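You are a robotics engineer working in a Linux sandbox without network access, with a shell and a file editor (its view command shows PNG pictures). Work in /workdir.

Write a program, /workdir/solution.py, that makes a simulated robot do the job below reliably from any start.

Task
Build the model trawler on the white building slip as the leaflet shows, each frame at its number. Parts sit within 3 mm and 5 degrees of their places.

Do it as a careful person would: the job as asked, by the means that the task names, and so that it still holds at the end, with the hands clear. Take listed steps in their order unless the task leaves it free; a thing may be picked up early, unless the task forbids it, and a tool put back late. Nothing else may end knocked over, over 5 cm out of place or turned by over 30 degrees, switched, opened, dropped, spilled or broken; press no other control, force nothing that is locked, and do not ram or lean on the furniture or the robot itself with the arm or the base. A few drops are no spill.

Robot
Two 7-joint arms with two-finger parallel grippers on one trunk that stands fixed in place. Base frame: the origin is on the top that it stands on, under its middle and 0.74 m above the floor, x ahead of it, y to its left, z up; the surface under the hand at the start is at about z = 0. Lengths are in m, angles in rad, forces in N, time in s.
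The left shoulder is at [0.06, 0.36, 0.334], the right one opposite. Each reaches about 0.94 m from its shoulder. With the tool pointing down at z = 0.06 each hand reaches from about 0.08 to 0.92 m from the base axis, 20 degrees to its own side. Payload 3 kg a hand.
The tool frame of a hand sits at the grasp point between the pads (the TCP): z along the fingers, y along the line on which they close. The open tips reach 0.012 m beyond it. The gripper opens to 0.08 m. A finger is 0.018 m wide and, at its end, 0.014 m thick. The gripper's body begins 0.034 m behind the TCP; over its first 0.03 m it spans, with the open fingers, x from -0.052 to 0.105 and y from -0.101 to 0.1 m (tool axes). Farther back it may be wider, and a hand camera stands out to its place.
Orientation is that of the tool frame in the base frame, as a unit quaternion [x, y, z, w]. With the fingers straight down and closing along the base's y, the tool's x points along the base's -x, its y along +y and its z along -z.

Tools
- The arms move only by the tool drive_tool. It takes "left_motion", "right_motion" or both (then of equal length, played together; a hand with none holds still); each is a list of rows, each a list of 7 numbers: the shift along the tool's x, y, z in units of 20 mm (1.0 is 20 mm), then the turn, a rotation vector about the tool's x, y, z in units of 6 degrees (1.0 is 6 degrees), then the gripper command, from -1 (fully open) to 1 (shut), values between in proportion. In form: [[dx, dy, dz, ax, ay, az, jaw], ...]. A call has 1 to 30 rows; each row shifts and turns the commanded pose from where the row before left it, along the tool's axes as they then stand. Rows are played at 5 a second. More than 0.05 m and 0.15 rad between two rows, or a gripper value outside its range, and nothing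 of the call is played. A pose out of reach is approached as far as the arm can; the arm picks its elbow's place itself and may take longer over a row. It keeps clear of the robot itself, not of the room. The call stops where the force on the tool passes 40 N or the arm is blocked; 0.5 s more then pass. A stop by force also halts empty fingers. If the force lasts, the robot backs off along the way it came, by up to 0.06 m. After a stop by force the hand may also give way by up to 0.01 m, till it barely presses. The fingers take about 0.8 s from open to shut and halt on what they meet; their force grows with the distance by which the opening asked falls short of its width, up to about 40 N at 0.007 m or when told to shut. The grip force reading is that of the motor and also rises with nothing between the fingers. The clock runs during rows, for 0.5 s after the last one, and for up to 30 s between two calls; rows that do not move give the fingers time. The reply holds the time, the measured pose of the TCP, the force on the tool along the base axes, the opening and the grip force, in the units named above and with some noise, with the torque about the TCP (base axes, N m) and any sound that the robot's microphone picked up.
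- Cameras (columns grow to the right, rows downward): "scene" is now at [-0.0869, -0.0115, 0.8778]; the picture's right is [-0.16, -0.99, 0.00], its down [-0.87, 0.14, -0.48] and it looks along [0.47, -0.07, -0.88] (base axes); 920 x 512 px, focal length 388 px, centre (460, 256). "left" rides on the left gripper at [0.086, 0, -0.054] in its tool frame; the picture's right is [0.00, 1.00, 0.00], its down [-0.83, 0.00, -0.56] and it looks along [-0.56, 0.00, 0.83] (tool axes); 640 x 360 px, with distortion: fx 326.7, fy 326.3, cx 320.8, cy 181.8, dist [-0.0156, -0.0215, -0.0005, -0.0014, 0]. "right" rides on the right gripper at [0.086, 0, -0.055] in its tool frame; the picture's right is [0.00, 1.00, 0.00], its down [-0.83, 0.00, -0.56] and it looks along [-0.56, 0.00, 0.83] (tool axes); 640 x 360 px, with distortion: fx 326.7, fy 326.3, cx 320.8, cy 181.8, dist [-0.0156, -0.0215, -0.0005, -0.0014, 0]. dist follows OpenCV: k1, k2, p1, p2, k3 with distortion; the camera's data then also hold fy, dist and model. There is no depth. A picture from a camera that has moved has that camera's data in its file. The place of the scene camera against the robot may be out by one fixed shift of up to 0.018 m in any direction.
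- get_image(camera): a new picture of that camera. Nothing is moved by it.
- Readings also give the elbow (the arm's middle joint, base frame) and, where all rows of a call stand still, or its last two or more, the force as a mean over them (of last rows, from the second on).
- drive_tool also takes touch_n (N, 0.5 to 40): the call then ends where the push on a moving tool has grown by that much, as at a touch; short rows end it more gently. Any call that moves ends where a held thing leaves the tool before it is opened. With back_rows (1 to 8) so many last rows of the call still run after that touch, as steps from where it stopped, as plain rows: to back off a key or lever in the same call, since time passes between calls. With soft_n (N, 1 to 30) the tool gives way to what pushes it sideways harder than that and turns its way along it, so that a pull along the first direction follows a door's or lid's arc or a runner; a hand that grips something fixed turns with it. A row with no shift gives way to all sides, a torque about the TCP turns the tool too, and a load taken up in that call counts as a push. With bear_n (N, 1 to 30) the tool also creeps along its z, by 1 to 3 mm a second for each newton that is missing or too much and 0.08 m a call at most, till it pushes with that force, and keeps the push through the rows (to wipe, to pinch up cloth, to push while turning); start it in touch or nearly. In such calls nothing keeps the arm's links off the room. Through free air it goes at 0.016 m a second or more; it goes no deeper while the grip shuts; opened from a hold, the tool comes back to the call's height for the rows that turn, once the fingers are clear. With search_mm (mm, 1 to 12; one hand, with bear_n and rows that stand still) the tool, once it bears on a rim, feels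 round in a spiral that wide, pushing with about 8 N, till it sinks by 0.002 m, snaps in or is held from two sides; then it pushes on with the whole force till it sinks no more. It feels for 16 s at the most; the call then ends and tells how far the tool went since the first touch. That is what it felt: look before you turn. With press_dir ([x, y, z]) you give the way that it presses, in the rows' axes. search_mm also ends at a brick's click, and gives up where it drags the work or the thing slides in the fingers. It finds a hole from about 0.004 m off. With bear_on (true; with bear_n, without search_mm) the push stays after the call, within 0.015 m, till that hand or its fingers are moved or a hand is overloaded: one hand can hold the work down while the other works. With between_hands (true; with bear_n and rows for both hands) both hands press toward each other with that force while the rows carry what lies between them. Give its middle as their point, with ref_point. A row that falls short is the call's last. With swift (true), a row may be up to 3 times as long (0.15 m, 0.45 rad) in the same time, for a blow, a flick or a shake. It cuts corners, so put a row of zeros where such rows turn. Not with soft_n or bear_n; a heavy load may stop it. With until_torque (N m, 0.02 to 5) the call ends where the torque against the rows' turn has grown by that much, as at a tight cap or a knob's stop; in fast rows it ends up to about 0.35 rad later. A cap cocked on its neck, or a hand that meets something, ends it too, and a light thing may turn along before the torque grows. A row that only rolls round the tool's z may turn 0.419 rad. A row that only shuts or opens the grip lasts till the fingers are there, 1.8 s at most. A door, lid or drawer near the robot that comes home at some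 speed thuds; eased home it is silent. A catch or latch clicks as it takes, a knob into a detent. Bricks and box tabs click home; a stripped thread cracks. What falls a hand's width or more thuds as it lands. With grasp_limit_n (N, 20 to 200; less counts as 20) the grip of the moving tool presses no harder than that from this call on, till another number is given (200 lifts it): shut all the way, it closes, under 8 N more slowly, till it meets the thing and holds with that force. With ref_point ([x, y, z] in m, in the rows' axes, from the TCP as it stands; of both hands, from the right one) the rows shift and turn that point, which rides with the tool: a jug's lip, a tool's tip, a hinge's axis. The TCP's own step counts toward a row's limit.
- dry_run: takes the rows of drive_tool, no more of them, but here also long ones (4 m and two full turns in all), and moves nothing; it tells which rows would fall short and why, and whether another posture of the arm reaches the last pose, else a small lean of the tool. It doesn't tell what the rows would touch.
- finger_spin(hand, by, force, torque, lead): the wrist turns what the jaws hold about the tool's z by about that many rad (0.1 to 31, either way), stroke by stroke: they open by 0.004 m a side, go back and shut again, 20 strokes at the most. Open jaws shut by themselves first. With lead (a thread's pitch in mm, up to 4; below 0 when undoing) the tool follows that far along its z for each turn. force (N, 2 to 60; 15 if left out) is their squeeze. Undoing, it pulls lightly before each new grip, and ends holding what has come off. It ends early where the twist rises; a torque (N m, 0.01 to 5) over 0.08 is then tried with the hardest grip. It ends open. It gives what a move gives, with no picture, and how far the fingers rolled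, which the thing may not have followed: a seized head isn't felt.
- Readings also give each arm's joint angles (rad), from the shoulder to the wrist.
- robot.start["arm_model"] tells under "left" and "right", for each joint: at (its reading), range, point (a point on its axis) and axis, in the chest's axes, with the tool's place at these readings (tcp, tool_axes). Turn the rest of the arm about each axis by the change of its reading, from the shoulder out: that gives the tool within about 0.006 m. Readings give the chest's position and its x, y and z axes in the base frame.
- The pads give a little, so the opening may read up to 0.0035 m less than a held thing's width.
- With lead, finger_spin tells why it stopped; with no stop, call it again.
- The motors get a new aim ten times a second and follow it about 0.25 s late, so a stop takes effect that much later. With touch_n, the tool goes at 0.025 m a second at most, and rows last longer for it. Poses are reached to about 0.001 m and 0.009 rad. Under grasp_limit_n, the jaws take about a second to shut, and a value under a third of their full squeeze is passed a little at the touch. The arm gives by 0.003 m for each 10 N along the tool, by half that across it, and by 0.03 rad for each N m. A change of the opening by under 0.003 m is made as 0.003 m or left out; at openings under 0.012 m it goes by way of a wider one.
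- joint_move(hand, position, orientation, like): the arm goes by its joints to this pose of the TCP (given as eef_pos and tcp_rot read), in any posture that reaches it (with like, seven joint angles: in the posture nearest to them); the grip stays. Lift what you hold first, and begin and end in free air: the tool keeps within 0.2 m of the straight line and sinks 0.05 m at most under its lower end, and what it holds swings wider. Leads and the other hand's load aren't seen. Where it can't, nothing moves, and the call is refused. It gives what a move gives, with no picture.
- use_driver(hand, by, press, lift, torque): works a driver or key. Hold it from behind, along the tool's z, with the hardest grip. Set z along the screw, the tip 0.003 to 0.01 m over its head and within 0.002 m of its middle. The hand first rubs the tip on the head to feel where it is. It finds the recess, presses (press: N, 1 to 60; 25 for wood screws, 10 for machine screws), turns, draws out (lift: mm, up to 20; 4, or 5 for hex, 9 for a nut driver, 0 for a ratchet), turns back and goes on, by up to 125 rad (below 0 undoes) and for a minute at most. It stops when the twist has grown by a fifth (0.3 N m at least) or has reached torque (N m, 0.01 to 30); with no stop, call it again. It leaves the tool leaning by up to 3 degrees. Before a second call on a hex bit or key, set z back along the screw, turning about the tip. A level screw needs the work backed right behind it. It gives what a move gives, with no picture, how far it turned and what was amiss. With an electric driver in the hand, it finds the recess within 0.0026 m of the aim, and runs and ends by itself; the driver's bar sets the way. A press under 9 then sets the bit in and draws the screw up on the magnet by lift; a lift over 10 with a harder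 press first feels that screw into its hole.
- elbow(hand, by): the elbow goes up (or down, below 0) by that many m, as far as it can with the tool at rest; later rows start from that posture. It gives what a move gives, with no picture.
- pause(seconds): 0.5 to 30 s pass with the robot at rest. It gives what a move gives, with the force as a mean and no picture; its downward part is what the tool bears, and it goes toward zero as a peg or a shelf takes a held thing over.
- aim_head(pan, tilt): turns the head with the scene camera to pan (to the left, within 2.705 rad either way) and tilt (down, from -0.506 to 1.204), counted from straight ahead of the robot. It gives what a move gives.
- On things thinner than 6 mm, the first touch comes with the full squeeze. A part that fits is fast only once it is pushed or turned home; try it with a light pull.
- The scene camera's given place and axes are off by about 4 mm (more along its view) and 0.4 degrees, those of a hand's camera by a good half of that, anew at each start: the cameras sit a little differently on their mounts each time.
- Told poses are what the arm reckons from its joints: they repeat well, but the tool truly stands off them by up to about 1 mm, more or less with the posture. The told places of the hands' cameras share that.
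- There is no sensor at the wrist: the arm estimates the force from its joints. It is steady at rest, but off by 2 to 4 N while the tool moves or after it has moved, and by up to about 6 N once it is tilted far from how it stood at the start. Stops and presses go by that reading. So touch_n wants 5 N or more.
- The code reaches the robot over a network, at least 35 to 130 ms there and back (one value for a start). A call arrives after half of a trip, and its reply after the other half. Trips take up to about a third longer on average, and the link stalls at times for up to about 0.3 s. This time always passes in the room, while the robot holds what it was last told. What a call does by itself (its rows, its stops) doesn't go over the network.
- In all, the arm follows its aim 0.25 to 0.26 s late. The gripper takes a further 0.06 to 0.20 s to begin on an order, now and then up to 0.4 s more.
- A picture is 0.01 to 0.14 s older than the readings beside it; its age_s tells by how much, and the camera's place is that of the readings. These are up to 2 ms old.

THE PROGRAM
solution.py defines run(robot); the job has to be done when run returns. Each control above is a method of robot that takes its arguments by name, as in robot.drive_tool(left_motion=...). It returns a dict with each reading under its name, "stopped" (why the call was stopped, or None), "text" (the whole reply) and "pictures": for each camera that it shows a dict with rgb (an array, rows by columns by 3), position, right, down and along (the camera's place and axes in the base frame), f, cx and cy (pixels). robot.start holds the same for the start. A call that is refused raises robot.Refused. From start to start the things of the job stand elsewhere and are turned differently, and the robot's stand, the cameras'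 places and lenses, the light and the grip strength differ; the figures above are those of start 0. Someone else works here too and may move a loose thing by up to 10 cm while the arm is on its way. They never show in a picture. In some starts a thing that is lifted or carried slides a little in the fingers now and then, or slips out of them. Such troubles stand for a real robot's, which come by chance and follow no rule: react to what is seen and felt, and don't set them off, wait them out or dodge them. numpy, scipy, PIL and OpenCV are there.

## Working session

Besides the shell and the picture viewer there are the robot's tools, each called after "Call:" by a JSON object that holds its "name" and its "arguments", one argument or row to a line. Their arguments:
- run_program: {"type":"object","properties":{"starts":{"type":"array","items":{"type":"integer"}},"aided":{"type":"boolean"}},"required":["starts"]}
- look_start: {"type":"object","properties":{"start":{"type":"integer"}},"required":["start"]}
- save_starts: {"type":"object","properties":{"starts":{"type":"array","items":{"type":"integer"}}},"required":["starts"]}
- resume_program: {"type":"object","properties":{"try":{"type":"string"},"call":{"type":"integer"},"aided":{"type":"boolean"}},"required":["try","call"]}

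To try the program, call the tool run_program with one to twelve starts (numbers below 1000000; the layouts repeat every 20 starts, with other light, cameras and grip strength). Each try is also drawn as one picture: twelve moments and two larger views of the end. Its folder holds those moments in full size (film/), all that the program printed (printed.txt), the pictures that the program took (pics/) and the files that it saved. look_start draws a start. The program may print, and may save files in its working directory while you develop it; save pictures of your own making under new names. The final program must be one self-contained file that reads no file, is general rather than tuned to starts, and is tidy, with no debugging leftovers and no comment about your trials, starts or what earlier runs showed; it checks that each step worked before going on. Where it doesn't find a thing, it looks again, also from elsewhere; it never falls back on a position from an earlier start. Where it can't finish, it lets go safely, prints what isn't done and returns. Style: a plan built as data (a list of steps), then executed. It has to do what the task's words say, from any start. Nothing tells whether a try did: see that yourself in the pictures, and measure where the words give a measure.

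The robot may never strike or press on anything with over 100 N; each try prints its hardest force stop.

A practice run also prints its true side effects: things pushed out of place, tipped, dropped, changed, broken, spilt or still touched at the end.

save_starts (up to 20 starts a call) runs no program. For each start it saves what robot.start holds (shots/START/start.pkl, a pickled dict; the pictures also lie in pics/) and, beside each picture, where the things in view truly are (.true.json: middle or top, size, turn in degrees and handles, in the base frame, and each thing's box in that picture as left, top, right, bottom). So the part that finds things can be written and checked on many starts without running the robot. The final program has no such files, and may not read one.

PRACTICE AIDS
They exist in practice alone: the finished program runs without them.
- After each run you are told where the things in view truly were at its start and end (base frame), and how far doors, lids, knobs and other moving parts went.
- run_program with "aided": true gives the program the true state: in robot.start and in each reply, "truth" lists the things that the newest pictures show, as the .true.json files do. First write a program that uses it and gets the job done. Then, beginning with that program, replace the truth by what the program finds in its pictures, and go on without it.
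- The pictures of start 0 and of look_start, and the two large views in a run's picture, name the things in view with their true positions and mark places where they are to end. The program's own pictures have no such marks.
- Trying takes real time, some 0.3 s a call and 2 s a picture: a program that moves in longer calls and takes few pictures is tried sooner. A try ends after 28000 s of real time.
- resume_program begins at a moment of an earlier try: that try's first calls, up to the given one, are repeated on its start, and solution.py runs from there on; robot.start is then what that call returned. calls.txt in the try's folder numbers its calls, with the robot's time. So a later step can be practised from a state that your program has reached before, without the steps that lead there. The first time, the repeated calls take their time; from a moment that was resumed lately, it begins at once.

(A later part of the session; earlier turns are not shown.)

```bash
cd /workdir/dev && cat src/30_search.py src/40_arm.py src/50_hand.py
```

```text
# ------------------------------------------------------------------ search

def discord(view, layers, bare):
    """How badly each pixel agrees with a rendering; `bare` is that figure where the rendering shows nothing."""
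    _, paints, faces = layers
    known = np.where(paints == UNKNOWN, 0, np.take_along_axis(view.misfit, paints[None].astype(np.intp), 0)[0])
    return np.where(faces > 0, known, bare).astype(np.float32)


def gain(thing, views, scene):
    """How much better the pixels that the thing covers are explained with it than without it."""
    total, count = 0.0, 1
    for view in views:
        without = view.render(scene)
        layers = view.render([thing], without)
        covered = layers[2] > without[2].max()
        before, after = (np.minimum(discord(view, x, view.misfit[PAINT_NO["white"]]), 5) for x in (without, layers))
        total += (before - after)[covered].sum()
        count += covered.sum()
    return total / count


class Evidence:
    """How much better than the known scene each of a shape's paints explains the pixels of one view."""

    def __init__(self, view, shape, scene):
        self.view, self.shape = view, shape
        layers = view.render(scene)
        self.nearness = layers[0]
        paints, self.layer = np.unique(shape.dabs[2], return_inverse=True)
        misfit = view.misfit[paints].astype(np.float32)
        table_or_robot = np.minimum(view.misfit[PAINT_NO["white" if scene else "mat"]], view.misfit[PAINT_NO["black"]] + 1)
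        gains = np.clip((discord(view, layers, table_or_robot) - misfit) / 3, -1, 1)
        self.gains = self.sharp = np.minimum(gains, np.maximum(1.3 - misfit / 3, -1))

    def blur(self, px):
        self.gains = np.array([cv2.GaussianBlur((g + cv2.dilate(g, np.ones((1 + 2 * round(px),) * 2))) / 2, (0, 0), px)
                               for g in self.sharp])
        return self

    def score(self, guesses):
        points, normals, _, weights = self.shape.dabs
        T = np.float32(inv(self.view.pose) @ guesses)
        x, y, z = (T[:, k, :3] @ np.float32(points.T) + T[:, k, 3:] for k in range(3))
        facing = -(np.einsum("ni,nij->nj", T[:, :3, 3], T[:, :3, :3]) @ np.float32(normals.T)
                   + np.float32((points * normals).sum(1))) / np.sqrt(x * x + y * y + z * z)
        z = np.maximum(z, NEAR)
        (fx, fy), (cx, cy), (width, height) = self.view.focal.tolist(), self.view.centre.tolist(), self.view.size
        column, row = (x / z * fx + cx + 0.5).astype(np.int32), (y / z * fy + cy + 0.5).astype(np.int32)
        shown = (facing > 0) & (column > 0) & (column < width) & (row > 0) & (row < height)
        cell = (row * width + column) * shown
        shown &= self.nearness.ravel()[cell] * (z - 4) < 1
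        return (self.gains.ravel()[cell + self.layer * width * height] * facing * shown) @ weights

    def guesses(self, count, rests, floors):
        """Poses that put a point of the shape on a pixel of its paint."""
        points, normals, _, _ = self.shape.dabs
        eye = self.view.pose[:3, 3]
        found = []
        for layer, gain in enumerate(self.sharp):
            blobs = cv2.connectedComponents(np.uint8(gain > 0.4))[1]
            rows, columns = np.nonzero(blobs)
            if len(rows) < 4:
                continue
            sizes = np.bincount(blobs[rows, columns])[blobs[rows, columns]]
            chances = np.minimum(sizes / 30, np.sqrt(30 / sizes))
            n = 2 * count // len(self.sharp)
            pick = RNG.choice(len(rows), n, p=chances / chances.sum())
            rays = np.c_[(np.c_[columns[pick], rows[pick]] - self.view.centre) / self.view.focal, np.ones(n)]
            rays = rays @ self.view.pose[:3, :3].T
            tilts = RNG.normal(size=(n, 3)) * 14 * (RNG.random((n, 1)) < (0.3 if len(rests) > 1 else 0))
            R = from_rotvec(tilts) @ from_rotvec(RNG.uniform(0, 360, (n, 1)) * EZ) @ RNG.choice(rests, n)
            dab = RNG.choice(np.flatnonzero(self.layer == layer), n)
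            anchors = np.einsum("nij,nj->ni", R, points[dab])
            heights = RNG.choice(floors, n) + anchors[:, 2] - (R[:, 2] @ self.shape.table[0].T).min(1)
            places = eye + rays * ((heights - eye[2]) / np.minimum(rays[:, 2], -0.05))[:, None] - anchors
            found.append(poses(places, R)[np.einsum("nij,nj,ni->n", R, normals[dab], rays) < 0])
        return found


def apart(shape, A, B):
    """How far the shape's points lie from one pose (or many) to another, at most."""
    points = np.c_[shape.dabs[0][::9], np.ones(20)]
    return np.linalg.norm((A - B) @ points.T, axis=-2).max(-1)


def distinct(shape, guesses, scores, count, spacing):
    """The best guesses that lie apart from one another."""
    order, kept = np.argsort(-scores)[:1500], []
    while len(order) and len(kept) < count:
        kept.append(order[0])
        order = order[apart(shape, guesses[order], guesses[order[0]]) > spacing]
    return guesses[kept], scores[kept]


def varied(shape, guesses, count, stride, level):
    """For each guess, itself and random neighbours about `stride` away; most of them stay level."""
    base = np.repeat(guesses, count, 0)
    n = len(base)
    step = RNG.normal(size=(n, 6)) * RNG.uniform(0.2, 1.2, (n, 1)) * stride * (RNG.random((n, 6)) < 0.6)
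    step[::count] = 0
    extents = np.ptp(shape.outline, axis=0) / 2
    R = base[:, :3, :3]
    shift = np.einsum("nij,nj->ni", R, step[:, :3] * np.sqrt(np.maximum(extents / 25, 1)))
    turn = np.einsum("nij,nj->ni", R, np.degrees(step[:, 3:]) / np.maximum(np.sqrt(extents @ extents - extents ** 2), 12))
    flat = RNG.random(n) < (1 if level else 0.5)
    shift[flat, 2], turn[flat, :2] = 0, 0
    turned = from_rotvec(turn) @ R
    return poses(base[:, :3, 3] + shift + (R - turned) @ shape.middle, turned)


def search(shape, views, scene, rests, floors, allowed, hints):
    """Likely poses of the shape with their scores, the best first.

    It lies in one of the `rests`, turned any way, with its lowest point at one of the heights `floors`.
    """
    evidence = [Evidence(view, shape, scene) for view in views]
    seeds = [g for e in evidence for g in e.guesses(9000 // len(views), rests, floors)]
    guesses = np.concatenate(seeds + [np.reshape(hints, (-1, 4, 4))])
    guesses = guesses[allowed(guesses)]
    if not len(guesses):
        return []

    def score(guesses):
        sunk = np.maximum(min(floors) - 3 - (guesses[:, 2, :3] @ shape.dabs[0][::4].T).min(1) - guesses[:, 2, 3], 0)
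        return sum(e.score(guesses) for e in evidence) - 0.02 * sunk - 9.0 * ~allowed(guesses)

    quarter_turns = [pose(shape.middle, rot(EZ, a)) @ pose(-shape.middle) for a in (90, 180, 270)]
    for blur, count, stride in ((2.5, 48, 5), (1.5, 16, 3), (0.7, 8, 1.5)):
        for e in evidence:
            e.blur(blur)
        guesses, scores = distinct(shape, guesses, score(guesses), count, 2 * stride + 3)
        guesses = np.concatenate([guesses, guesses[0] @ quarter_turns])
        for _ in range(6):
            brood = varied(shape, guesses, 900 // len(guesses), stride, len(rests) == 1).reshape(len(guesses), -1, 4, 4)
            scores = score(brood.reshape(-1, 4, 4)).reshape(brood.shape[:2])
            guesses, scores = brood[np.arange(len(brood)), scores.argmax(1)], scores.max(1)
    return list(zip(*distinct(shape, guesses, scores, 5, 6)))


def fit_one(shape, start, views, scene, spread, reaches=(12, 5, 3), axes=np.eye(3)):
    """Fits one shape by a nudge about its middle, along the given axes."""
    frame = pose(apply(start, shape.middle), axes)
    result = fit([Thing(shape, start)], views, scene, frame, spread, reaches)
    result.pose = result.pose @ inv(frame) @ start
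    return result


def settled(shape, T, rests, floors):
    """The pose laid square in the nearest rest, and on the nearest floor if that is close."""
    up = max((T[:3, :3] @ rest[2] for rest in rests), key=lambda v: v[2])
    T = turned(T, turn_onto(up, EZ), apply(T, shape.middle))
    drop = min(apply(T, shape.outline)[:, 2].min() - np.array(floors), key=abs)
    return shifted(T, -drop * EZ) if abs(drop) < 7 else T


def anywhere(guesses):
    return np.ones(len(guesses), bool)


def identify(shape, views, scene, rests, floors, allowed=anywhere, hints=(), perches=()):
    """Fits of the shape to its likely places in the views, the best first. Perches are floors for it upright only."""
    guesses = search(shape, views, scene, rests, [*floors, *perches], allowed, hints)
    slack = max(3.0, shape.radius / 30)
    ranked = []
    for guess, score in guesses:
        if score < 0.4 * guesses[0][1] or score <= 0:
            break
        near = [v for v in views if v.shows(shape, guess)]
        start = settled(shape, guess, rests, [*floors, *perches] if guess[2, 2] > 0.9 else floors)
        best = fit_one(shape, start, near, scene, (slack, slack, 0.4, 0.3, 0.3, 4))
        best.square = True
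        if len(rests) > 1:
            free = fit_one(shape, guess, near, scene, (slack, slack, 3, 5, 5, 5))
            leans = free.pose[2, :3] @ best.pose[2, :3] < math.cos(math.radians(3))
            if free.merit > best.merit and (leans or not best.sound):
                best = free
        ranked.append((best.merit * math.sqrt(score), best))
    return [best for _, best in sorted(ranked, key=lambda entry: -entry[0])]


# -------------------------------------------------------------- kinematics

def turns(axes, angles):
    return Rotation.from_rotvec(axes * angles[:, None]).as_matrix()


class Arm:
    """The joint model of one arm. Joint angles are in rad; its methods work on many postures at once."""

    EASY = np.array([0, 0.3, 0, 2.1, 0, 0.75, 0])

    def __init__(self, model, chest):
        self.zero = np.array(model["at"])
        self.low, self.high = np.array(model["range"]).T + [[0.05], [-0.05]]
        self.low[3] = 0.75  # keeps the elbow from stretching out
        self.axes = unit(np.array(model["axis"]) @ chest[:3, :3].T)
        self.points = apply(chest, np.array(model["point"]) * 1000)
        tool_axes = Rotation.from_matrix(np.array(model["tool_axes"]).T).as_matrix()
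        self.tool = chest @ pose(np.array(model["tcp"]) * 1000, tool_axes)
        self.shoulder = self.points[1]

    def forward(self, q):
        """Tool poses, joint axes and joint places."""
        R, t = np.tile(np.eye(3), (len(q), 1, 1)), np.zeros((len(q), 3))
        axes, points = [], []
        for i in range(7):
            axes.append(R @ self.axes[i])
            points.append(R @ self.points[i] + t)
            turn = turns(axes[i], q[:, i] - self.zero[i])
            R, t = turn @ R, np.einsum("nij,nj->ni", turn, t - points[i]) + points[i]
        return poses(t, R) @ self.tool, np.stack(axes, 1), np.stack(points, 1)

    def _seed(self, goals):
        q = np.tile(self.EASY, (len(goals), 1))
        wrist = goals[:, :3, 3] - 210 * goals[:, :3, 2] - self.shoulder
        q[:, 0] = np.arctan2(wrist[:, 1], wrist[:, 0]) * self.axes[0, 2]
        tool, axes, _ = self.forward(q)
        turn = Rotation.from_matrix(goals[:, :3, :3] @ tool[:, :3, :3].transpose(0, 2, 1)).as_quat()
        twist = 2 * np.arctan2((turn[:, :3] * axes[:, 6]).sum(1), turn[:, 3])
        middle = (self.low[6] + self.high[6]) / 2
        q[:, 6] = (twist - middle + math.pi) % (2 * math.pi) - math.pi + middle
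        return q

    def solve(self, goals, seeds=None):
        """Postures for tool poses and their strain, which is infinite where a pose is not reached."""
        goals = np.reshape(goals, (-1, 4, 4))
        q = self._seed(goals) if seeds is None else np.reshape(seeds, (-1, 7)).copy()
        ease = np.array([0, 0, 20, 0, 4, 0, 0])
        for _ in range(25):
            tool, axes, points = self.forward(q)
            turn = Rotation.from_matrix(goals[:, :3, :3] @ tool[:, :3, :3].transpose(0, 2, 1)).as_rotvec()
            error = np.c_[goals[:, :3, 3] - tool[:, :3, 3], 300 * turn]
            J = np.concatenate([np.cross(axes, tool[:, None, :3, 3] - points), 300 * axes], 2)
            excess = q - np.clip(q, self.low, self.high)
            stiffness = 30 + ease + 1e6 * (excess != 0)
            step = np.linalg.solve(J @ J.transpose(0, 2, 1) + stiffness[:, None] * np.eye(7),
                                   J @ error[..., None] - (ease * q + 1e6 * excess)[..., None])[..., 0]
            q += step / np.maximum(1, np.abs(step).max(1, keepdims=True) / 0.35)
        tight = np.maximum(0, 1 - np.minimum(q - self.low, self.high - q) / 0.2)
        strain = q[:, 2] ** 2 + 0.2 * q[:, 4] ** 2 + (tight ** 2).sum(1) + np.maximum(1.9 - q[:, 3], 0)
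        reached = (np.linalg.norm(error, axis=1) < 1.5) & (np.abs(excess).max(1) < 0.01)
        return q, np.where(reached, strain, np.inf)


# ------------------------------------------------------------------ motion

def shell(xs, ys, zs, pitch):
    """Points on a box (tool axes): all over its end at zs[0], and rings at the other levels."""
    x, y = np.meshgrid(*(np.linspace(a, b, 1 + math.ceil((b - a) / pitch)) for a, b in (xs, ys)))
    rim = np.isin(x, xs) | np.isin(y, ys)
    return np.vstack([np.c_[x[m], y[m], np.full(m.sum(), z)] for z, m in zip(zs, [rim | True] + [rim] * len(zs))])


TIP = 12.5
FINGER_BOXES = [((-9, 9), (0, 14), (TIP, 6, 0, -7), 4), ((-10, 10), (1, 19), (-8, -19), 5),
                ((-11, 11), (1, 27), (-20, -34), 5)]
BODY_BOXES = [((-22, 22), (-102, 102), (-34, -49), 11), ((-31, 31), (-102, 102), (-50, -75, -100), 13),
              ((-52, -30), (-17, 17), (-44, -83), 11), ((72, 108), (-14, 14), (-48, -82), 10),
              ((30, 72), (-14, 14), (-55, -82), 10), ((-45, 45), (-45, 45), (-110, -155, -200), 23)]
FINGER_POINTS, BODY_POINTS = (np.vstack([shell(*box) for box in boxes]) for boxes in (FINGER_BOXES, BODY_BOXES))
BODY = blocks(*[(*xs, *ys, min(zs), max(zs)) for xs, ys, zs, _ in BODY_BOXES], paint=None)
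LENS_PLACE, LENS_AXIS = np.array([86, 0, -54]), unit(np.array([-0.56, 0, 0.83]))
WIDE_OPEN = 80.0
HEADROOM = 18.0     # kept under the hand and its load before they travel


def finger_points(opening):
    one = FINGER_POINTS + opening / 2 * EY
    return np.vstack([one, one * (1, -1, 1)])


def gripper_points(opening):
    return np.vstack([BODY_POINTS, finger_points(min(opening, WIDE_OPEN))[::2]])


def room_by_gripper(points, opening):
    """How far each set of points (tool axes) stays from the gripper."""
    folded = np.stack([points[..., 0], np.abs(points[..., 1]) - opening / 2, points[..., 2]], -1)
    rooms = []
    for boxes, places in ((BODY_BOXES, points), (FINGER_BOXES, folded)):
        for box in boxes:
            low, high = np.array([(min(span), max(span)) for span in box[:3]]).T
            rooms.append(np.maximum(low - places, places - high).max(-1).min(-1))
    return np.min(rooms, axis=0)


class Relief(Lens):
    """The heights of the known things, one pixel a mm, and the bounds of the free room."""

    FAR = 1e6

    def __init__(self, things, bounds=None, floor=0.0):
        super().__init__(pose((400, 0, self.FAR), np.diag([1.0, -1, -1])), (self.FAR,) * 2, (500, 850), (1000, 1700))
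        nearness = self.render(things)[0]
        self.grown = {0: np.maximum(self.FAR - 1 / np.maximum(nearness, 1e-9), floor)}
        self.bounds = bounds

    def heights(self, points, margin=0):
        if margin not in self.grown:
            grow = cv2.dilate if margin > 0 else cv2.erode
            self.grown[margin] = grow(self.grown[0], np.ones((2 * abs(margin) + 1,) * 2, np.uint8))
        return self.grown[margin][self.index((points[..., :2] - self.told[:2, 3]) * (1, -1) + self.centre)]

    def room(self, points, margin=0):
        """How far each set of points could sink before it meets something that is within the margin sideways."""
        return (points[..., 2] - self.heights(points, margin)).min(-1)

    def room_aside(self, points):
        low, high = self.bounds
        return np.minimum(points[..., :2] - low, high - points[..., :2]).min((-1, -2))

    def room_for_arm(self, tools, joints):
        """The distances of gripper, wrist and elbow from the bounds, the things and the robot's own feet.

        What hangs above the work is never seen, so the arm may only rise high close to the robot.
        """
        body, elbow, wrist = apply_each(tools, BODY_POINTS[::3]), joints[:, 3:4], joints[:, 5:]
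        overhead = np.maximum(665 - wrist[..., 2], 430 - wrist[..., 0]).min(1)
        feet = np.linalg.norm(np.abs(body[..., :2]) - np.abs(joints[:, :1, :2]), axis=2)
        feet = (feet - np.interp(body[..., 2], (130, 190, 260), (76, 88, 120))).min(1)
        return np.array([self.room_aside(body), self.room_aside(elbow) - 85, self.room_aside(wrist) - 60,
                         self.room(wrist, 50) - 70, overhead, feet])


class Rig:
    """The robot with its latest readings."""

    def __init__(self, robot):
        self.robot, self.readings = robot, robot.start
        self.hands = [Hand(self, "left", 1), Hand(self, "right", -1)]

    def call(self, control, **arguments):
        try:
            self.readings = getattr(self.robot, control)(**arguments)
        except self.robot.Refused as refusal:
            raise Trouble(f"{control} was refused: {refusal}") from refusal
        return self.readings["stopped"]


class Hand:
    def __init__(self, rig, name, side):
        self.rig, self.name, self.side = rig, name, side
        start = rig.readings
        chest = pose(np.array(start["chest position"]) * 1000, np.array(start["chest axes"]).T)
        self.arm, self.camera = Arm(start["arm_model"][name], chest), Camera()
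        self.home = pose(self.arm.shoulder + (270, -10 * side, 305), tool_down(-90 * side))
        self.aim, self.asked = self.pose, WIDE_OPEN
        self.load = self.held = self.width = None   # the held part, its pose in tool axes, its thickness

    @property
    def other(self):
        return next(hand for hand in self.rig.hands if hand is not self)

    def reading(self, key):
        return np.array(self.rig.readings[f"{self.name}_{key}"], float)

    @property
    def pose(self):
        return pose(self.reading("eef_pos") * 1000, Rotation.from_quat(self.reading("tcp_rot")).as_matrix())

    @property
    def posture(self):
        return self.reading("joint angles")

    @property
    def opening(self):
        return float(self.reading("width")) * 1000

    @property
    def at_home(self):
        return gap(self.pose, self.home)[0] < 20

    @property
    def points(self):
        """Gripper and load in tool axes, with room for a load that is held off its balance to swing down."""
        points = [gripper_points(self.opening)]
        if self.load:
            load, up = apply(self.held, self.load.shape.outline), self.pose[2, :3]
            lever = abs(np.cross(apply(self.held, self.load.shape.balance), up)[1])
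            points += [load, load[::2] - min(1.5 * lever, 25) * up]
        return np.vstack(points)

    def hold(self, part, held, width):
        self.load, self.held, self.width = part, held, width
        part.pose, part.sure = self.pose @ held, True

    def _arrived(self, goal, stopped, may_stop):
        distance, angle = gap(self.pose, goal)
        short = bool(stopped) or distance > 4 or angle > 3
        self.aim = self.pose if short else goal
        if self.load:
            self.load.pose = self.pose @ self.held
            if self.opening < self.asked + 1.5 or "left the tool" in str(stopped):
                self.load.sure = False
                part, self.load = self.load, None
                raise Trouble(f"the {part.name} slipped out of the fingers")
        if short and not may_stop:
            raise Trouble(f"the {self.name} hand did not arrive: {stopped or 'it fell short'}")
        return not short

    def _drive(self, rows, **feel):
        rows = [[*map(float, row), 1 - self.asked / 40] for row in rows]
        return self.rig.call("drive_tool", **{f"{self.name}_motion": rows}, **feel)

    def glide(self, *legs, touch=None):
        """Moves in straight legs, each a goal and a pace in mm a row; tells whether it arrived."""
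        rows, here = [], self.aim
        for goal, pace in legs:
            shift, turn = goal[:3, 3] - here[:3, 3], rotvec(here[:3, :3].T @ goal[:3, :3])
            count = math.ceil(max(np.linalg.norm(shift) / pace, np.linalg.norm(turn) / min(pace / 2, 6), 1))
            count = min(count, 30 // len(legs))
            rows += [np.r_[shift @ here[:3, :3] @ from_rotvec(turn * i / count) / 20, turn / 6] / count
                     for i in range(count)]
            here = goal
        return self._arrived(here, self._drive(rows, **({"touch_n": touch} if touch else {})), touch)

    def feel_around(self, width, direction):
        """Presses lightly along the direction and spirals till the load sinks; then goes on to the next touch."""
        stopped = self._drive(np.zeros((2, 6)), bear_n=6, search_mm=width,
                              press_dir=(direction @ self.aim[:3, :3]).tolist())
        self._arrived(self.pose, stopped, True)
        self.glide((shifted(self.aim, -1.5 * direction), 1.5))
        self.glide((shifted(self.aim, 30 * direction), 1.5), touch=5)

    def squeeze(self, width):
        """Shuts the fingers on a thing in small steps, and gives way where they meet something fixed."""
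        at_rest = self.reading("contact_force")
        while self.asked > max(width - 12, 0):
            self.grip(self.asked - 3.5 if self.asked > 6.5 else 0)
            push = self.reading("contact_force") - at_rest
            if np.linalg.norm(push) > 6:
                self.glide((shifted(self.aim, 1.2 * unit(push)), 1))

    def grip(self, *openings):
        for self.asked in openings:
            if self._drive(np.zeros((1, 6))):
                self.aim = self.pose

    def _balls(self, postures):
        """Centres and radii of balls that cover the forearm, the gripper and its load."""
        tools, _, joints = self.arm.forward(postures)
        forearm, points = np.linspace(joints[:, 3], joints[:, 5], 7, axis=1), self.points[::11]
        return np.hstack([forearm, apply_each(tools, points)]), np.r_[np.full(7, 60), np.full(len(points), 12)]

    def clearance(self, postures, relief):
        """How much room there is in each posture, one row for each kind of obstacle."""
        tools, _, joints = self.arm.forward(postures)
        rooms = [relief.room(apply_each(tools, self.points), 8), *relief.room_for_arm(tools, joints)]
        if not self.other.at_home:
            (mine, radii), ((yours,), more) = self._balls(postures), self.other._balls(self.other.posture[None])
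            rooms.append([(cdist(centres, yours) - radii[:, None] - more).min() for centres in mine])
        return np.array(rooms)

    def _routes(self, start, end):
        """Lists of postures that lead from start to end, the most direct first."""
        yield [end]
        ends = self.arm.forward(np.array([start, end]))[0][:, :3, 3]
        detours = itertools.product((0, -50, 50, -110, 110), (0, -120, 120), (0, 40, 90, 150, 220))
        for detour, shares in itertools.product(sorted(detours, key=np.linalg.norm), ([0.5], [0.25, 0.75], [0, 0.5, 1])):
            shares = np.array(shares)[:, None]
            seeds = start + shares * (end - start)
            stops = self.arm.forward(seeds)[0]
            places = ends[0] + shares * (ends[1] - ends[0]) + detour
            outward = (places - self.arm.shoulder) * (1, 1, 0)
            stops[:, :3, 3] = places + unit(outward) * np.maximum(315 - np.linalg.norm(outward, axis=1), 0)[:, None]
            postures, strain = self.arm.solve(stops, seeds)
            if np.isfinite(strain).all():
                yield [*postures, end]

    def rise_clear(self, relief):
        lack = HEADROOM - relief.room(apply(self.pose, self.points), 12)
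        if lack > 5:
            self.glide((shifted(self.aim, lack * EZ), 10))

    def travel(self, goal, relief):
        """Goes to the goal by the joints, on a way that is clear of the relief."""
        self.rise_clear(relief)
        start, ((end,), (strain,)) = self.posture, self.arm.solve(goal)
        if not np.isfinite(strain):
            raise Trouble(f"the {self.name} hand cannot reach {goal[:3, 3].round()}")
        wanted = np.minimum(8, self.clearance(np.array([start, end]), relief).min(1) - 2)
        least_lack, way = 7, None
        for route in self._routes(start, end):
            legs = [np.linspace(a, b, 3 + int(np.abs(b - a).max() / 0.03)) for a, b in zip([start] + route, route)]
            lack = (wanted - self.clearance(np.vstack(legs), relief).min(1)).max()
            if lack < least_lack:
                least_lack, way = lack, legs
            if lack <= 0:
                break
        if not way:
            raise Trouble(f"the {self.name} hand has no clear way")
        for leg in way:
            self._swing(leg, goal if leg is way[-1] else self.arm.forward(leg[-1:])[0][0])

    def _swing(self, postures, goal):
        """Goes through the postures by the joints, or by rows where the robot refuses that."""
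        try:
            stopped = self.rig.call("joint_move", hand=self.name, position=(goal[:3, 3] / 1000).tolist(),
                                    orientation=Rotation.from_matrix(goal[:3, :3]).as_quat().tolist(),
                                    like=postures[-1].tolist())
        except Trouble:
            for stop in [*self.arm.forward(postures)[0][8:-1:8], goal]:
                self.glide((stop, 20))
        else:
            self._arrived(goal, stopped, False)

    def snap(self):
        picture = self.rig.robot.get_image(camera=self.name)["pictures"][self.name]
        return View(picture, self.camera, self.pose, self.opening)
```

```bash
cd /workdir/dev && cat src/60_parts.py src/70_site.py
```

```text
# ------------------------------------------------------------------- parts

@dataclass
class Grasp:
    tool: np.ndarray    # pose of the tool in the part's axes
    width: float
    cost: float
    grounded: bool = False      # the fingertips have to reach right down to what the part lies on
    askew: np.ndarray = None    # the tool's pose before the fingers shut, if the part then has to turn into line

    @property
    def approach(self):
        return self.tool if self.askew is None else self.askew


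def pinches(sites, closing, width, tilts, approach=-EZ):
    """Grasps at the sites (place, cost), both ways round and leaning about the closing axis.

    Those cost less that lean little and have the camera over the part.
    """
    grasps = []
    for (place, cost), way, tilt in itertools.product(sites, (1, -1), tilts):
        y, z = way * closing, rot(closing, tilt) @ approach
        x = np.cross(y, z)
        blind = x[:2] @ place[:2] > 9
        grasps.append(Grasp(pose(place, np.c_[x, y, z]), width, cost + abs(tilt) / 25 + 0.5 * blind))
    return grasps


def all_round(sites, width, tilts):
    """Grasps on something round that stands upright."""
    return [grasp for axis, _ in diameters(width) for grasp in pinches(sites, axis, width, tilts)]


def by_the_tips(sites, closing, width, depth, tilts, down=-EZ):
    """Grasps whose fingertips end `depth` beyond the sites."""
    grasps = []
    for (place, cost), tilt in itertools.product(sites, tilts):
        reach = TIP * math.cos(math.radians(tilt)) + 9 * abs(math.sin(math.radians(tilt)))
        grasps += pinches([(place + (depth - reach) * down, cost)], closing, width, [tilt], down)
    return grasps


def lines(points, *crossings):
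    """Lines through a part along which the fingers can shut: a point, a direction and the part's width there."""
    return [(np.array(point, float), axis, width)
            for point in points for axis, width in crossings if width < WIDE_OPEN - 6]


def diameters(width):
    return [(rot(EZ, yaw) @ EY, width) for yaw in range(0, 180, 30)]


# How far the fingertips reach beyond a line, and the cost of that.
DEPTHS = ((0.5, 0.6), (8, 0))
# By what share of its slope a line is taken more level than it lies, and by what angle it is taken from aside.
SKEWS = ((0.5, 0), (0.75, 0), (1, 0), (0, 18), (0, -18), (0.8, 18), (0.8, -18))


def holds(part, skews=((0, 0),), depths=DEPTHS, tilts=(0, 12, 25, 40, 55)):
    """Grasps from above along the lines of a part, however it lies."""
    grasps, up = [], part.pose[2, :3]
    for (point, axis, width), (share, yaw), (depth, cost) in itertools.product(part.lines, skews, depths):
        slope = math.degrees(math.asin(np.clip(axis @ up, -1, 1)))
        roll, level = -share * slope, unit(np.cross(axis, up))
        if abs(slope + roll) > 50 or abs(roll) > 36 or share and abs(roll) < 4:
            continue
        down = np.cross(axis, level)
        cost += np.linalg.norm(point - part.shape.balance) / 40 + abs(slope + roll) / 30 + math.hypot(roll, yaw) / 10
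        reach = depth + width / 2 * math.sin(math.radians(abs(roll)))
        skew = turned(np.eye(4), rot(down, yaw) @ rot(level, roll), point)
        grasps += [replace(grasp, grounded=depth < 1, askew=skew @ grasp.tool)
                   for grasp in by_the_tips([(point, cost)], axis, width, reach, either_way(*tilts), down)]
    return grasps


def either_way(*angles):
    return sorted({sign * angle for angle in angles for sign in (1, -1)}, key=abs)


@dataclass(eq=False)
class Part(Thing):
    name: str = ""
    seat: np.ndarray = None     # its pose in the boat's axes
    entry: float = 0.0          # how far it slides down into its seat
    grasps: list = None         # those with which it can be seated
    lines: list = None          # where else it can be held, for when it has fallen over
    rests: list = None          # the ways it can lie; the first is upright
    twins: tuple = (0,)         # turns about its own z that leave it the same
    reversible: bool = False    # it is the same upside down
    mix_ups: tuple = ()         # moves that leave it nearly the same
    stand: Shape = None         # what holds it upright in the kit
    perch: float = 0.0          # how high that stand holds it over the board
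    onto: Thing = None          # the deck that carries it
    sturdy: bool = False        # it stays put in the fingers while they feel for the seat
    leads: tuple = ()           # poses at which it may have been glimpsed
    tried: tuple = ()           # tool poses, in its own axes, with which it has been reached for
    sure: bool = False          # its pose is known and nothing has happened to it since
    placed: bool = False

    def off(self, T):
        """How far it lies from a pose, whichever way round."""
        return min(apart(self.shape, self.pose @ pose(R=rot(EZ, angle)), T) for angle in self.twins)

    def is_at(self, T):
        shift = math.dist(apply(self.pose, self.shape.middle), apply(T, self.shape.middle))
        return shift < 2.5 and self.off(T) < 2.5 + self.shape.radius / 40


UPRIGHT = [np.eye(3)] * 2
ON_SIDE, ON_FACE = ([rot(axis, 90), rot(axis, -90)] for axis in (EX, EY))
LEANS, STEEP_LEANS = either_way(0, 8, 16, 26), either_way(0, 10, 20, 32, 45, 58)


def make_keel():
    sites = [((x, 0, -12), abs(x - 8) / 35) for x in (8, -25, 45, -55, 75)]
    return Part(keel_shape(), name="keel", seat=pose((0, 0, SHEER)), entry=10, rests=UPRIGHT + ON_SIDE,
                grasps=pinches(sites, EY, 4, either_way(0, 10, 25, 40)),
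                lines=lines([(x, 0, -30) for x in (-112, -90, -50, -28, 10, 50, 70, 110, 128)], (EZ, 60))
                + lines([(x, 0, z) for x in (-128, -50, 10, 70, 130) for z in (-6, -54)], (EY, 4)),
                mix_ups=(pose((20, 0, 0), rot(EZ, 180)),), stand=KEEL_STAND, sturdy=True)


def make_frame(k):
    half, height, power = FRAMES[k]
    sites = [((0, y, z), abs(y) / 20 + abs(z + 5) / 10)
             for y in either_way(14, 17, 20, 30) for z in (-2, -5) if abs(y) < half - 1]
    parallel = [(0, y, -height / 2) for y in either_way(0, 4, 10, 20, 30) if abs(y / half) ** power < 0.025 * power]
    rim = [(0, y, z) for y, z in mirrored([(6, -5), (half - 5, -5), (half - 8, -height / 2), (8, 7 - height)], 0)]
    return Part(frame_shape(k), name=f"frame {k + 1}", seat=pose((STATIONS[k], 0, SHEER)), entry=height,
                grasps=pinches(sites, EX, 4, either_way(0, 12, 24, 36, 48)),
                lines=lines(parallel, (EZ, height)) + lines(rim, (EX, 4)) + lines([(0, 0, -9)], (EY, 2 * half)),
                rests=UPRIGHT + 2 * ON_FACE + [rot(EY, 180)] + [rot(EY, tilt) @ rot(EX, turn)
                                                                for tilt in (50, -50) for turn in range(0, 360, 90)],
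                twins=(0, 180), stand=FRAME_STAND, perch=50 - height, sturdy=True)


def make_stringer(side, y):
    sites = [((x, 0, 0), abs(x) / 12) for x in either_way(0, 4, 36)]
    return Part(stringer_shape(), name=f"{side} stringer", seat=pose((-10, y, SHEER - 5)), entry=10,
                grasps=by_the_tips(sites, EY, 5, 4.5, either_way(0, 10, 18)),
                lines=lines([(x, 0, 0) for x in either_way(0, 25, 45, 75, 102)], (EY, 5), (EZ, 10)),
                rests=UPRIGHT + ON_SIDE, twins=(0, 180), reversible=True, stand=STRINGER_STAND, perch=5)


DECK_RESTS = 2 * UPRIGHT + [rot(EX, angle) for angle in (45, -45, 85, -85, 140, -140, 180)]


def make_aft_deck():
    funnel = all_round([((FUNNEL, 0, 39), 0.5), ((FUNNEL, 0, 45), 1.2)], 16, LEANS)
    rim = [(x, y, 2) for x, y in mirrored([(-86, 10), (-50, 32), (0, 42), (53, 46), (54, 15)], 1)]
    return Part(aft_deck_shape(), name="aft deck", seat=pose((PLUG, 0, SHEER)), entry=7, rests=DECK_RESTS,
                grasps=pinches([((-4, 0, 19), 0)], EY, 40, LEANS) + funnel,
                lines=lines(rim, (EZ, 4)) + lines([(-4, 0, 14)], (EY, 40)) + lines([(-74, 0, 2)], (EY, 67))
                + lines([(FUNNEL, 0, 34)], *diameters(16)))


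def make_fore_deck():
    rim = [(x, y, 2) for x, y in mirrored([(-48, 15), (-48, 47), (0, 40), (50, 25), (95, 4)], 1)]
    return Part(fore_deck_shape(), name="fore deck", seat=pose((HATCH, 0, SHEER)), entry=7, rests=DECK_RESTS,
                grasps=pinches([((6, 0, 19), 0), ((6, 0, 22), 0.3)], EY, 36, LEANS)
                + pinches([((0, 0, 21), 0.3)], EX, 38, LEANS),
                lines=lines(rim, (EZ, 4)) + lines([(0, 0, 15)], (EY, 36)) + lines([(55, 0, 2)], (EY, 66))
                + lines([(0, y, 15) for y in either_way(0, 10)], (EX, 38))
                + lines([(SOCKET - HATCH, 0, 16)], *diameters(16)))


def make_wheelhouse(deck):
    sites = [((0, 0, 14), 0), ((0, 0, 18), 0.6), ((0, 0, 21.2), 2)]
    sites += [((x, y, 14), 0.8) for x, y in ((8, 0), (-8, 0), (0, 8), (0, -8))]
    return Part(wheelhouse_shape(), name="wheelhouse", seat=pose((PLUG, 0, SHEER + 35)), entry=7,
                grasps=pinches([s for s in sites if not s[0][1]], EY, 40, STEEP_LEANS)
                + pinches([s for s in sites if not s[0][0]], EX, 42, STEEP_LEANS),
                lines=lines([(x, 0, -7) for x in either_way(0, 9)], (EY, 36))
                + lines([(0, y, -7) for y in either_way(0, 9)], (EX, 36)) + lines([(0, 0, 14)], (EY, 40), (EX, 42))
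                + lines([(-14, 0, -1), (0, 14, -1), (0, -14, -1)], (EZ, 33)),
                rests=2 * UPRIGHT + [rot(a, t) for a in (EX, EY) for t in (86, -86)] + [rot(EY, 171)],
                mix_ups=tuple(pose(R=rot(EZ, angle)) for angle in (90, 180, 270)), onto=deck)


def make_mast(deck):
    return Part(mast_shape(), name="mast", seat=pose((SOCKET, 0, SHEER + 66)), entry=16, rests=UPRIGHT + ON_SIDE,
                grasps=all_round([((0, 0, -1), 0), ((0, 0, 8), 1.2)], 9, STEEP_LEANS),
                lines=lines([(0, 0, -36), (0, 0, -26)], *diameters(10))
                + lines([(0, 0, -56), (0, 0, 8)], *diameters(9)),
                twins=tuple(range(0, 360, 30)), stand=MAST_STAND, onto=deck)


def make_kit():
    """The parts by the steps of the leaflet; within a step their order is free."""
    aft_deck, fore_deck = make_aft_deck(), make_fore_deck()
    return [[make_keel()], [make_frame(k) for k in range(len(FRAMES))],
            [make_stringer("port", 21), make_stringer("starboard", -21)], [aft_deck, fore_deck],
            [make_wheelhouse(aft_deck)], [make_mast(fore_deck)]]


# ---------------------------------------------------- knowing where things are

TABLE, BOARD_TOP, SLIP_TOP = 0.0, 10.0, 26.0
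LOW_FLIGHT, HIGH_FLIGHT = 55.0, 105.0   # hands travel above the first, or above the second while a part is astray


class Site:
    """The hands, and all that has been seen of the work."""

    def __init__(self, robot):
        self.hands = Rig(robot).hands
        self.board, self.leaflet, self.slip = Thing(board_shape()), Thing(leaflet_shape()), Thing(slip_shape())
        self.kit = make_kit()
        self.parts, self.stands = sum(self.kit, []), []
        self.hull = None        # the boat's axes; they lean with the keel in its slot
        self.in_doubt = False   # something went wrong that may have shifted the board

    def things(self, *without):
        known = [self.board, self.leaflet, self.slip] + self.stands + self.parts
        return [thing for thing in known if thing.pose is not None and thing not in without]

    @property
    def built(self):
        return [part for part in self.parts if part.placed]

    @property
    def lean(self):
        return rotvec((inv(self.slip.pose) @ self.hull)[:3, :3])[0]

    @property
    def upright(self):
        return self.hull @ pose(R=rot(EX, -self.lean))

    @property
    def holder(self):
        return next((hand for hand in self.hands if hand.load), None)

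    def move_hull(self, hull):
        self.hull = hull
        for part in self.built:
            part.pose = hull @ part.seat

    def note(self, part, T):
        """Keeps where a part was seen, and with its first sighting the stand that it came in."""
        if part.reversible and T[2, 2] < 0:
            T = T @ pose(R=rot(EX, 180))
        if part.stand and part.pose is None and T[2, 2] > 0.95:
            self.stands.append(Thing(part.stand, T))
        part.pose, part.sure = T, True

    def relief(self, *without, extra=(), floor=TABLE):
        """What the hands have to keep clear of. The free room is taken to end a hand's length beyond the board."""
        bounds = np.array([[-400.0, -520], [720, 520]])
        if self.board.pose is not None:
            corners = apply(self.board.pose, self.board.shape.outline)
            bounds[1] = corners[:, 0].max() + 190, max(corners[:, 1].max() + 220, bounds[1, 1])
            bounds[0, 1] = min(corners[:, 1].min() - 220, bounds[0, 1])
        return Relief(self.things(*without, *(hand.load for hand in self.hands)) + list(extra), bounds, floor)

    def airspace(self, *without):
        return self.relief(*without, floor=LOW_FLIGHT if all(part.sure for part in self.parts) else HIGH_FLIGHT)

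    def park(self, hand):
        if not hand.at_home:
            hand.travel(hand.home, self.airspace())

    def travel(self, hand, goal):
        """Moves one hand; the other makes way, unless it holds a part."""
        if not hand.other.load:
            self.park(hand.other)
        hand.travel(goal, self.airspace())

    def look(self, target, distance, yaws=None, pitch=5, hands=None, ignoring=()):
        """A view of the target from a free place, as near to one of the yaws and to the pitch as can be."""
        relief, sight = self.airspace(), self.relief(*ignoring)
        angles = np.array(list(itertools.product(range(-180, 180, 15), {pitch, 0, 12, 24, 36}, (1, 1.25, 1.6))))
        R = np.array([tool_down(yaw, tilt) for yaw, tilt, _ in angles])
        eyes = target - distance * angles[:, 2:] * (R @ LENS_AXIS)
        goals = poses(eyes - R @ LENS_PLACE, R)
        rays = target + np.linspace(0.12, 1, 40)[:, None] * (eyes - target)[:, None]
        wish = np.abs(angles[:, 1] - pitch) / 20 + 4 * (angles[:, 2] - 1) + 2.5 * (sight.room(rays, 8) < 0)
        if self.holder:
            wish += 5 * (room_by_gripper(apply(inv(self.holder.pose), rays), WIDE_OPEN) < 5)
        if yaws is not None:
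            wish += np.abs(wrap(angles[:, :1] - yaws)).min(1) / 15
        options = []
        for hand in hands or self.hands:
            postures, strain = hand.arm.solve(goals)
            cost = wish + strain + np.abs(postures - hand.posture).max(1) / 4 + 1.5 * hand.at_home
            cost[hand.clearance(postures, relief).min(0) < HEADROOM] = np.inf
            options.append((cost.min(), hand, goals[cost.argmin()]))
        cost, hand, goal = min(options, key=lambda option: option[0])
        if not np.isfinite(cost):
            raise Trouble(f"no camera gets a view of {np.round(target)}")
        self.travel(hand, goal)
        if not hand.load and hand.asked < WIDE_OPEN:
            hand.grip(WIDE_OPEN)
        return hand.snap()

    def look_around(self, target, distance, count=2, ignoring=()):
        """Views of the target from several sides."""
        views, yaws = [], None
        for _ in range(count):
            views.append(self.look(target, distance, yaws, ignoring=ignoring))
            used = [math.degrees(math.atan2(-v.hand_pose[0, 1], v.hand_pose[1, 1])) for v in views]
            yaws = [yaw for yaw in range(0, 360, 15) if np.abs(wrap(yaw - np.array(used))).min() > 70] or None
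        return views

    def find_slip(self):
        """Finds the slip, the board under it and the leaflet beside it; returns the views."""
        level, views = [np.eye(3)], []
        for y in (0, 200, -200, 400, -400):
            views.append(self.look(np.array([400, y, TABLE]), 380, [0], 14))
            found = identify(self.slip.shape, views, self.things(self.slip), level, [BOARD_TOP])
            if found and found[0].sound:
                self.slip.pose = found[0].pose
                return views
        raise Trouble("the building slip is nowhere to be seen")

    def find_board_and_leaflet(self, views):
        def off_board(guesses):
            return (np.abs((inv(self.board.pose) @ guesses)[:, :2, 3]) > (360, 160)).any(1)

        for thing, rest, allowed in ((self.board, np.eye(3), anywhere), (self.leaflet, rot(EY, 28), off_board)):
            found = identify(thing.shape, views, self.things(thing), [rest], [TABLE], allowed)
            if not found:
                return
            thing.pose = found[0].pose

    def calibrate(self, hand):
        """Shows the slip to the hand's camera from four sides; returns the views and the slip's pose."""
        target = self.slip.pose[:3, 3] - 15 * EX
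        views = [self.look(target, distance, [-hand.side * yaw], pitch, [hand])
                 for yaw, pitch, distance in ((0, 10, 210), (90, 34, 250), (90, 0, 215), (180, 20, 220))]
        slip, support = calibrate(hand.camera, views, self.slip, [])
        if support < 0.6:
            raise Trouble(f"the {hand.name} camera's views of the slip do not agree")
        return views, slip

    def candidates(self, part, views, near=np.zeros(3), within=np.inf, in_stand=False):
        """Fits of the part to the views, the best first; places in the air or inside other things are left out."""
        scene, ground = self.things(part), self.relief(part, *self.stands)
        rests, floors, perches, hints = part.rests, [TABLE, BOARD_TOP, BOARD_TOP], [BOARD_TOP + part.perch], part.leads
        if in_stand:
            rests, floors = rests[:1], perches
        elif part.pose is not None:
            floors += [SLIP_TOP, SLIP_TOP + SHEER]
            perches += [SLIP_TOP + apply(part.seat, part.shape.outline)[:, 2].min()]
            hints = [part.pose, self.hull @ part.seat] + [s.pose for s in self.stands if s.shape is part.stand]

        def allowed(guesses):
            points = apply_each(guesses, part.shape.dabs[0][::6])
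            free = ((points[..., 2] > ground.heights(points) - 4).mean(1) > 0.7) & (ground.room(points, 8) < 28)
            places = guesses[:, :2, 3]
            for hand in self.hands:
                from_foot = places - hand.arm.shoulder[:2]
                free &= (from_foot[:, 0] > 20) & (np.linalg.norm(from_foot, axis=1) > 115)
            return free & (ground.room_aside(points) > 0) & (np.linalg.norm(places - near[:2], axis=1) < within)

        def worth(f):
            return gain(Thing(part.shape, f.pose), views, scene)

        found = identify(part.shape, views, scene, rests, floors, allowed, hints, perches)
        found = [f for f in found[:3] if worth(f) > 0.2]
        if found and part.mix_ups:
            rivals = [fit_one(part.shape, found[0].pose @ mix_up, views, scene, (2, 2, 0.3, 0.2, 0.2, 1), (6, 3))
                      for mix_up in part.mix_ups]
            found[0] = max(found[0], *rivals, key=worth)
        return found

    def survey(self):
        """Calibrates both cameras and notes where everything stands."""
        views = self.find_slip()
        self.find_board_and_leaflet(views)
        slips = []
        for hand in sorted(self.hands, key=lambda h: h.at_home):
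            close_ups, slip = self.calibrate(hand)
            slips.append(slip)
            end = max(apply(self.board.pose, [(300, 0, 10), (-300, 0, 10)]), key=lambda p: p[1] * hand.side)
            views += [close_ups[1]] + [self.look(end, 330, [-hand.side * yaw], 12, [hand]) for yaw in (100, 0)]
        self.slip.pose = shifted(turned(slips[0], from_rotvec(rotvec((slips[1] @ inv(slips[0]))[:3, :3]) / 2),
                                        slips[0][:3, 3]), (slips[1] - slips[0])[:3, 3] / 2)
        self.move_hull(self.slip.pose)
        self.find_board_and_leaflet(views)
        self.take_stock(views)

    def take_stock(self, views):
        """Notes the parts that the views show clearly; each one found helps to tell the others apart."""
        for part in sorted(self.parts, key=lambda p: ("deck" not in p.name, -p.shape.radius)):
            found = self.candidates(part, views, in_stand=bool(part.stand))
            part.leads = [f.pose for f in found[:2] if f.merit > 0.25]
            if found and found[0].sound and found[0].points >= 100 and found[0].pose[2, 2] > 0.9:
                self.note(part, found[0].pose)

    def examine(self, part, place):
        """Looks for the part closely around a place; tells whether it is there."""
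        distance = max(180, 1.6 * part.shape.radius)
        for _ in range(2):
            views = self.look_around(place, distance, ignoring=[part])
            found = self.candidates(part, views, place, 130 + part.shape.radius)
            if not found or found[0].merit < 0.2:
                return False
            middle = apply(found[0].pose, part.shape.middle)
            if found[0].sound and np.linalg.norm(middle - place) < 0.35 * distance:
                self.note(part, found[0].pose)
                return True
            place = middle
        return False

    def follow_up(self, part, leads):
        """Looks closely at each pose, or at the ground under it, till the part is found."""
        ground = self.relief(part)
        places = [apply(lead, part.shape.middle) for lead in leads]
        return any(self.examine(part, np.r_[p[:2], min(p[2], ground.heights(p, 8) + 30)]) for p in places)

    def locate(self, part):
        """Finds the part where it was last seen, or else anywhere around the board."""
        if self.follow_up(part, part.leads if part.pose is None else [part.pose]):
            return
        last = (self.slip if part.pose is None else part).pose[:3, 3]
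        spots = apply(self.board.pose, [(x, y, 0) for x in (-340, 0, 340) for y in (90, -90)])
        for spot in sorted(spots, key=lambda p: np.linalg.norm(p - last)):
            found = self.candidates(part, self.look_around(spot, 330), spot, 330)
            if self.follow_up(part, [f.pose for f in found[:2] if f.merit > 0.25]):
                return
        raise Trouble(f"the {part.name} is nowhere to be seen")

    def measure_hull(self, views, deck=None):
        """Updates where the hull stands and how it leans, last by one deck if given; tells whether it was seen."""
        slip = fit([self.slip], views, self.things(self.slip), self.slip.pose, (0.7, 0.7, 0.3, 0.05, 0.1, 0.15), (8, 3))
        self.move_hull((slip.pose if slip.sound else self.slip.pose) @ pose(R=rot(EX, self.lean)))
        seen = slip.sound
        for things, spread, reaches in ((self.built, (0.15, 0.6, 0.3, 3.0, 0.1, 0.15), (20, 6, 3)),
                                        ([deck] if deck else [], (0.8, 0.6, 0.2, 0.1, 0.1, 0.3), (6, 3))):
            hull = things and fit(things, views, self.things(*things), self.hull, spread, reaches)
            if hull and hull.sound:
                self.move_hull(hull.pose)
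                seen = True
        return seen

    def shift_of(self, base, riders, views):
        """How a level base has shifted with what is fixed on it, if the views clearly show that it has."""
        things = [base] + riders

        def fit_from(start, share):
            moved = [Thing(thing.shape, start @ inv(base.pose) @ thing.pose) for thing in things]
            return fit(moved, views, self.things(*things), start, np.multiply((6, 6, 0.1, 0, 0, 1.5), share), (20, 6, 3))

        kept, starts = fit_from(base.pose, 0.05), [base.pose]
        if not kept.sound:
            floor = apply(base.pose, base.shape.outline)[:, 2].min()
            found = identify(base.shape, views, self.things(*things), [np.eye(3)], [floor])
            starts += [shifted(f.pose, (base.pose - f.pose)[2, 3] * EZ) for f in found if gap(f.pose, base.pose)[1] < 80]
        seen = max((fit_from(start, 1) for start in starts), key=lambda f: f.support)
        clear = seen.support > max(kept.support + 0.08, 0.42) and apart(self.slip.shape, seen.pose, base.pose) > 4
        return seen.pose @ inv(base.pose) if clear else np.eye(4)

    def follow_board(self, views):
        """Keeps up with the board and the slip, which both lie loose."""
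        shift = self.shift_of(self.slip, self.built, views)
        self.slip.pose = shift @ self.slip.pose
        self.move_hull(shift @ self.hull)
        shift = self.shift_of(self.board, self.stands, views)
        for thing in self.things(self.leaflet, self.slip, *self.built, *(hand.load for hand in self.hands)):
            thing.pose = shift @ thing.pose

    def check_board(self):
        views = self.look_around(self.slip.pose[:3, 3], 260, ignoring=self.built)
        self.follow_board(views)
        self.measure_hull(views)
        self.in_doubt = False
```

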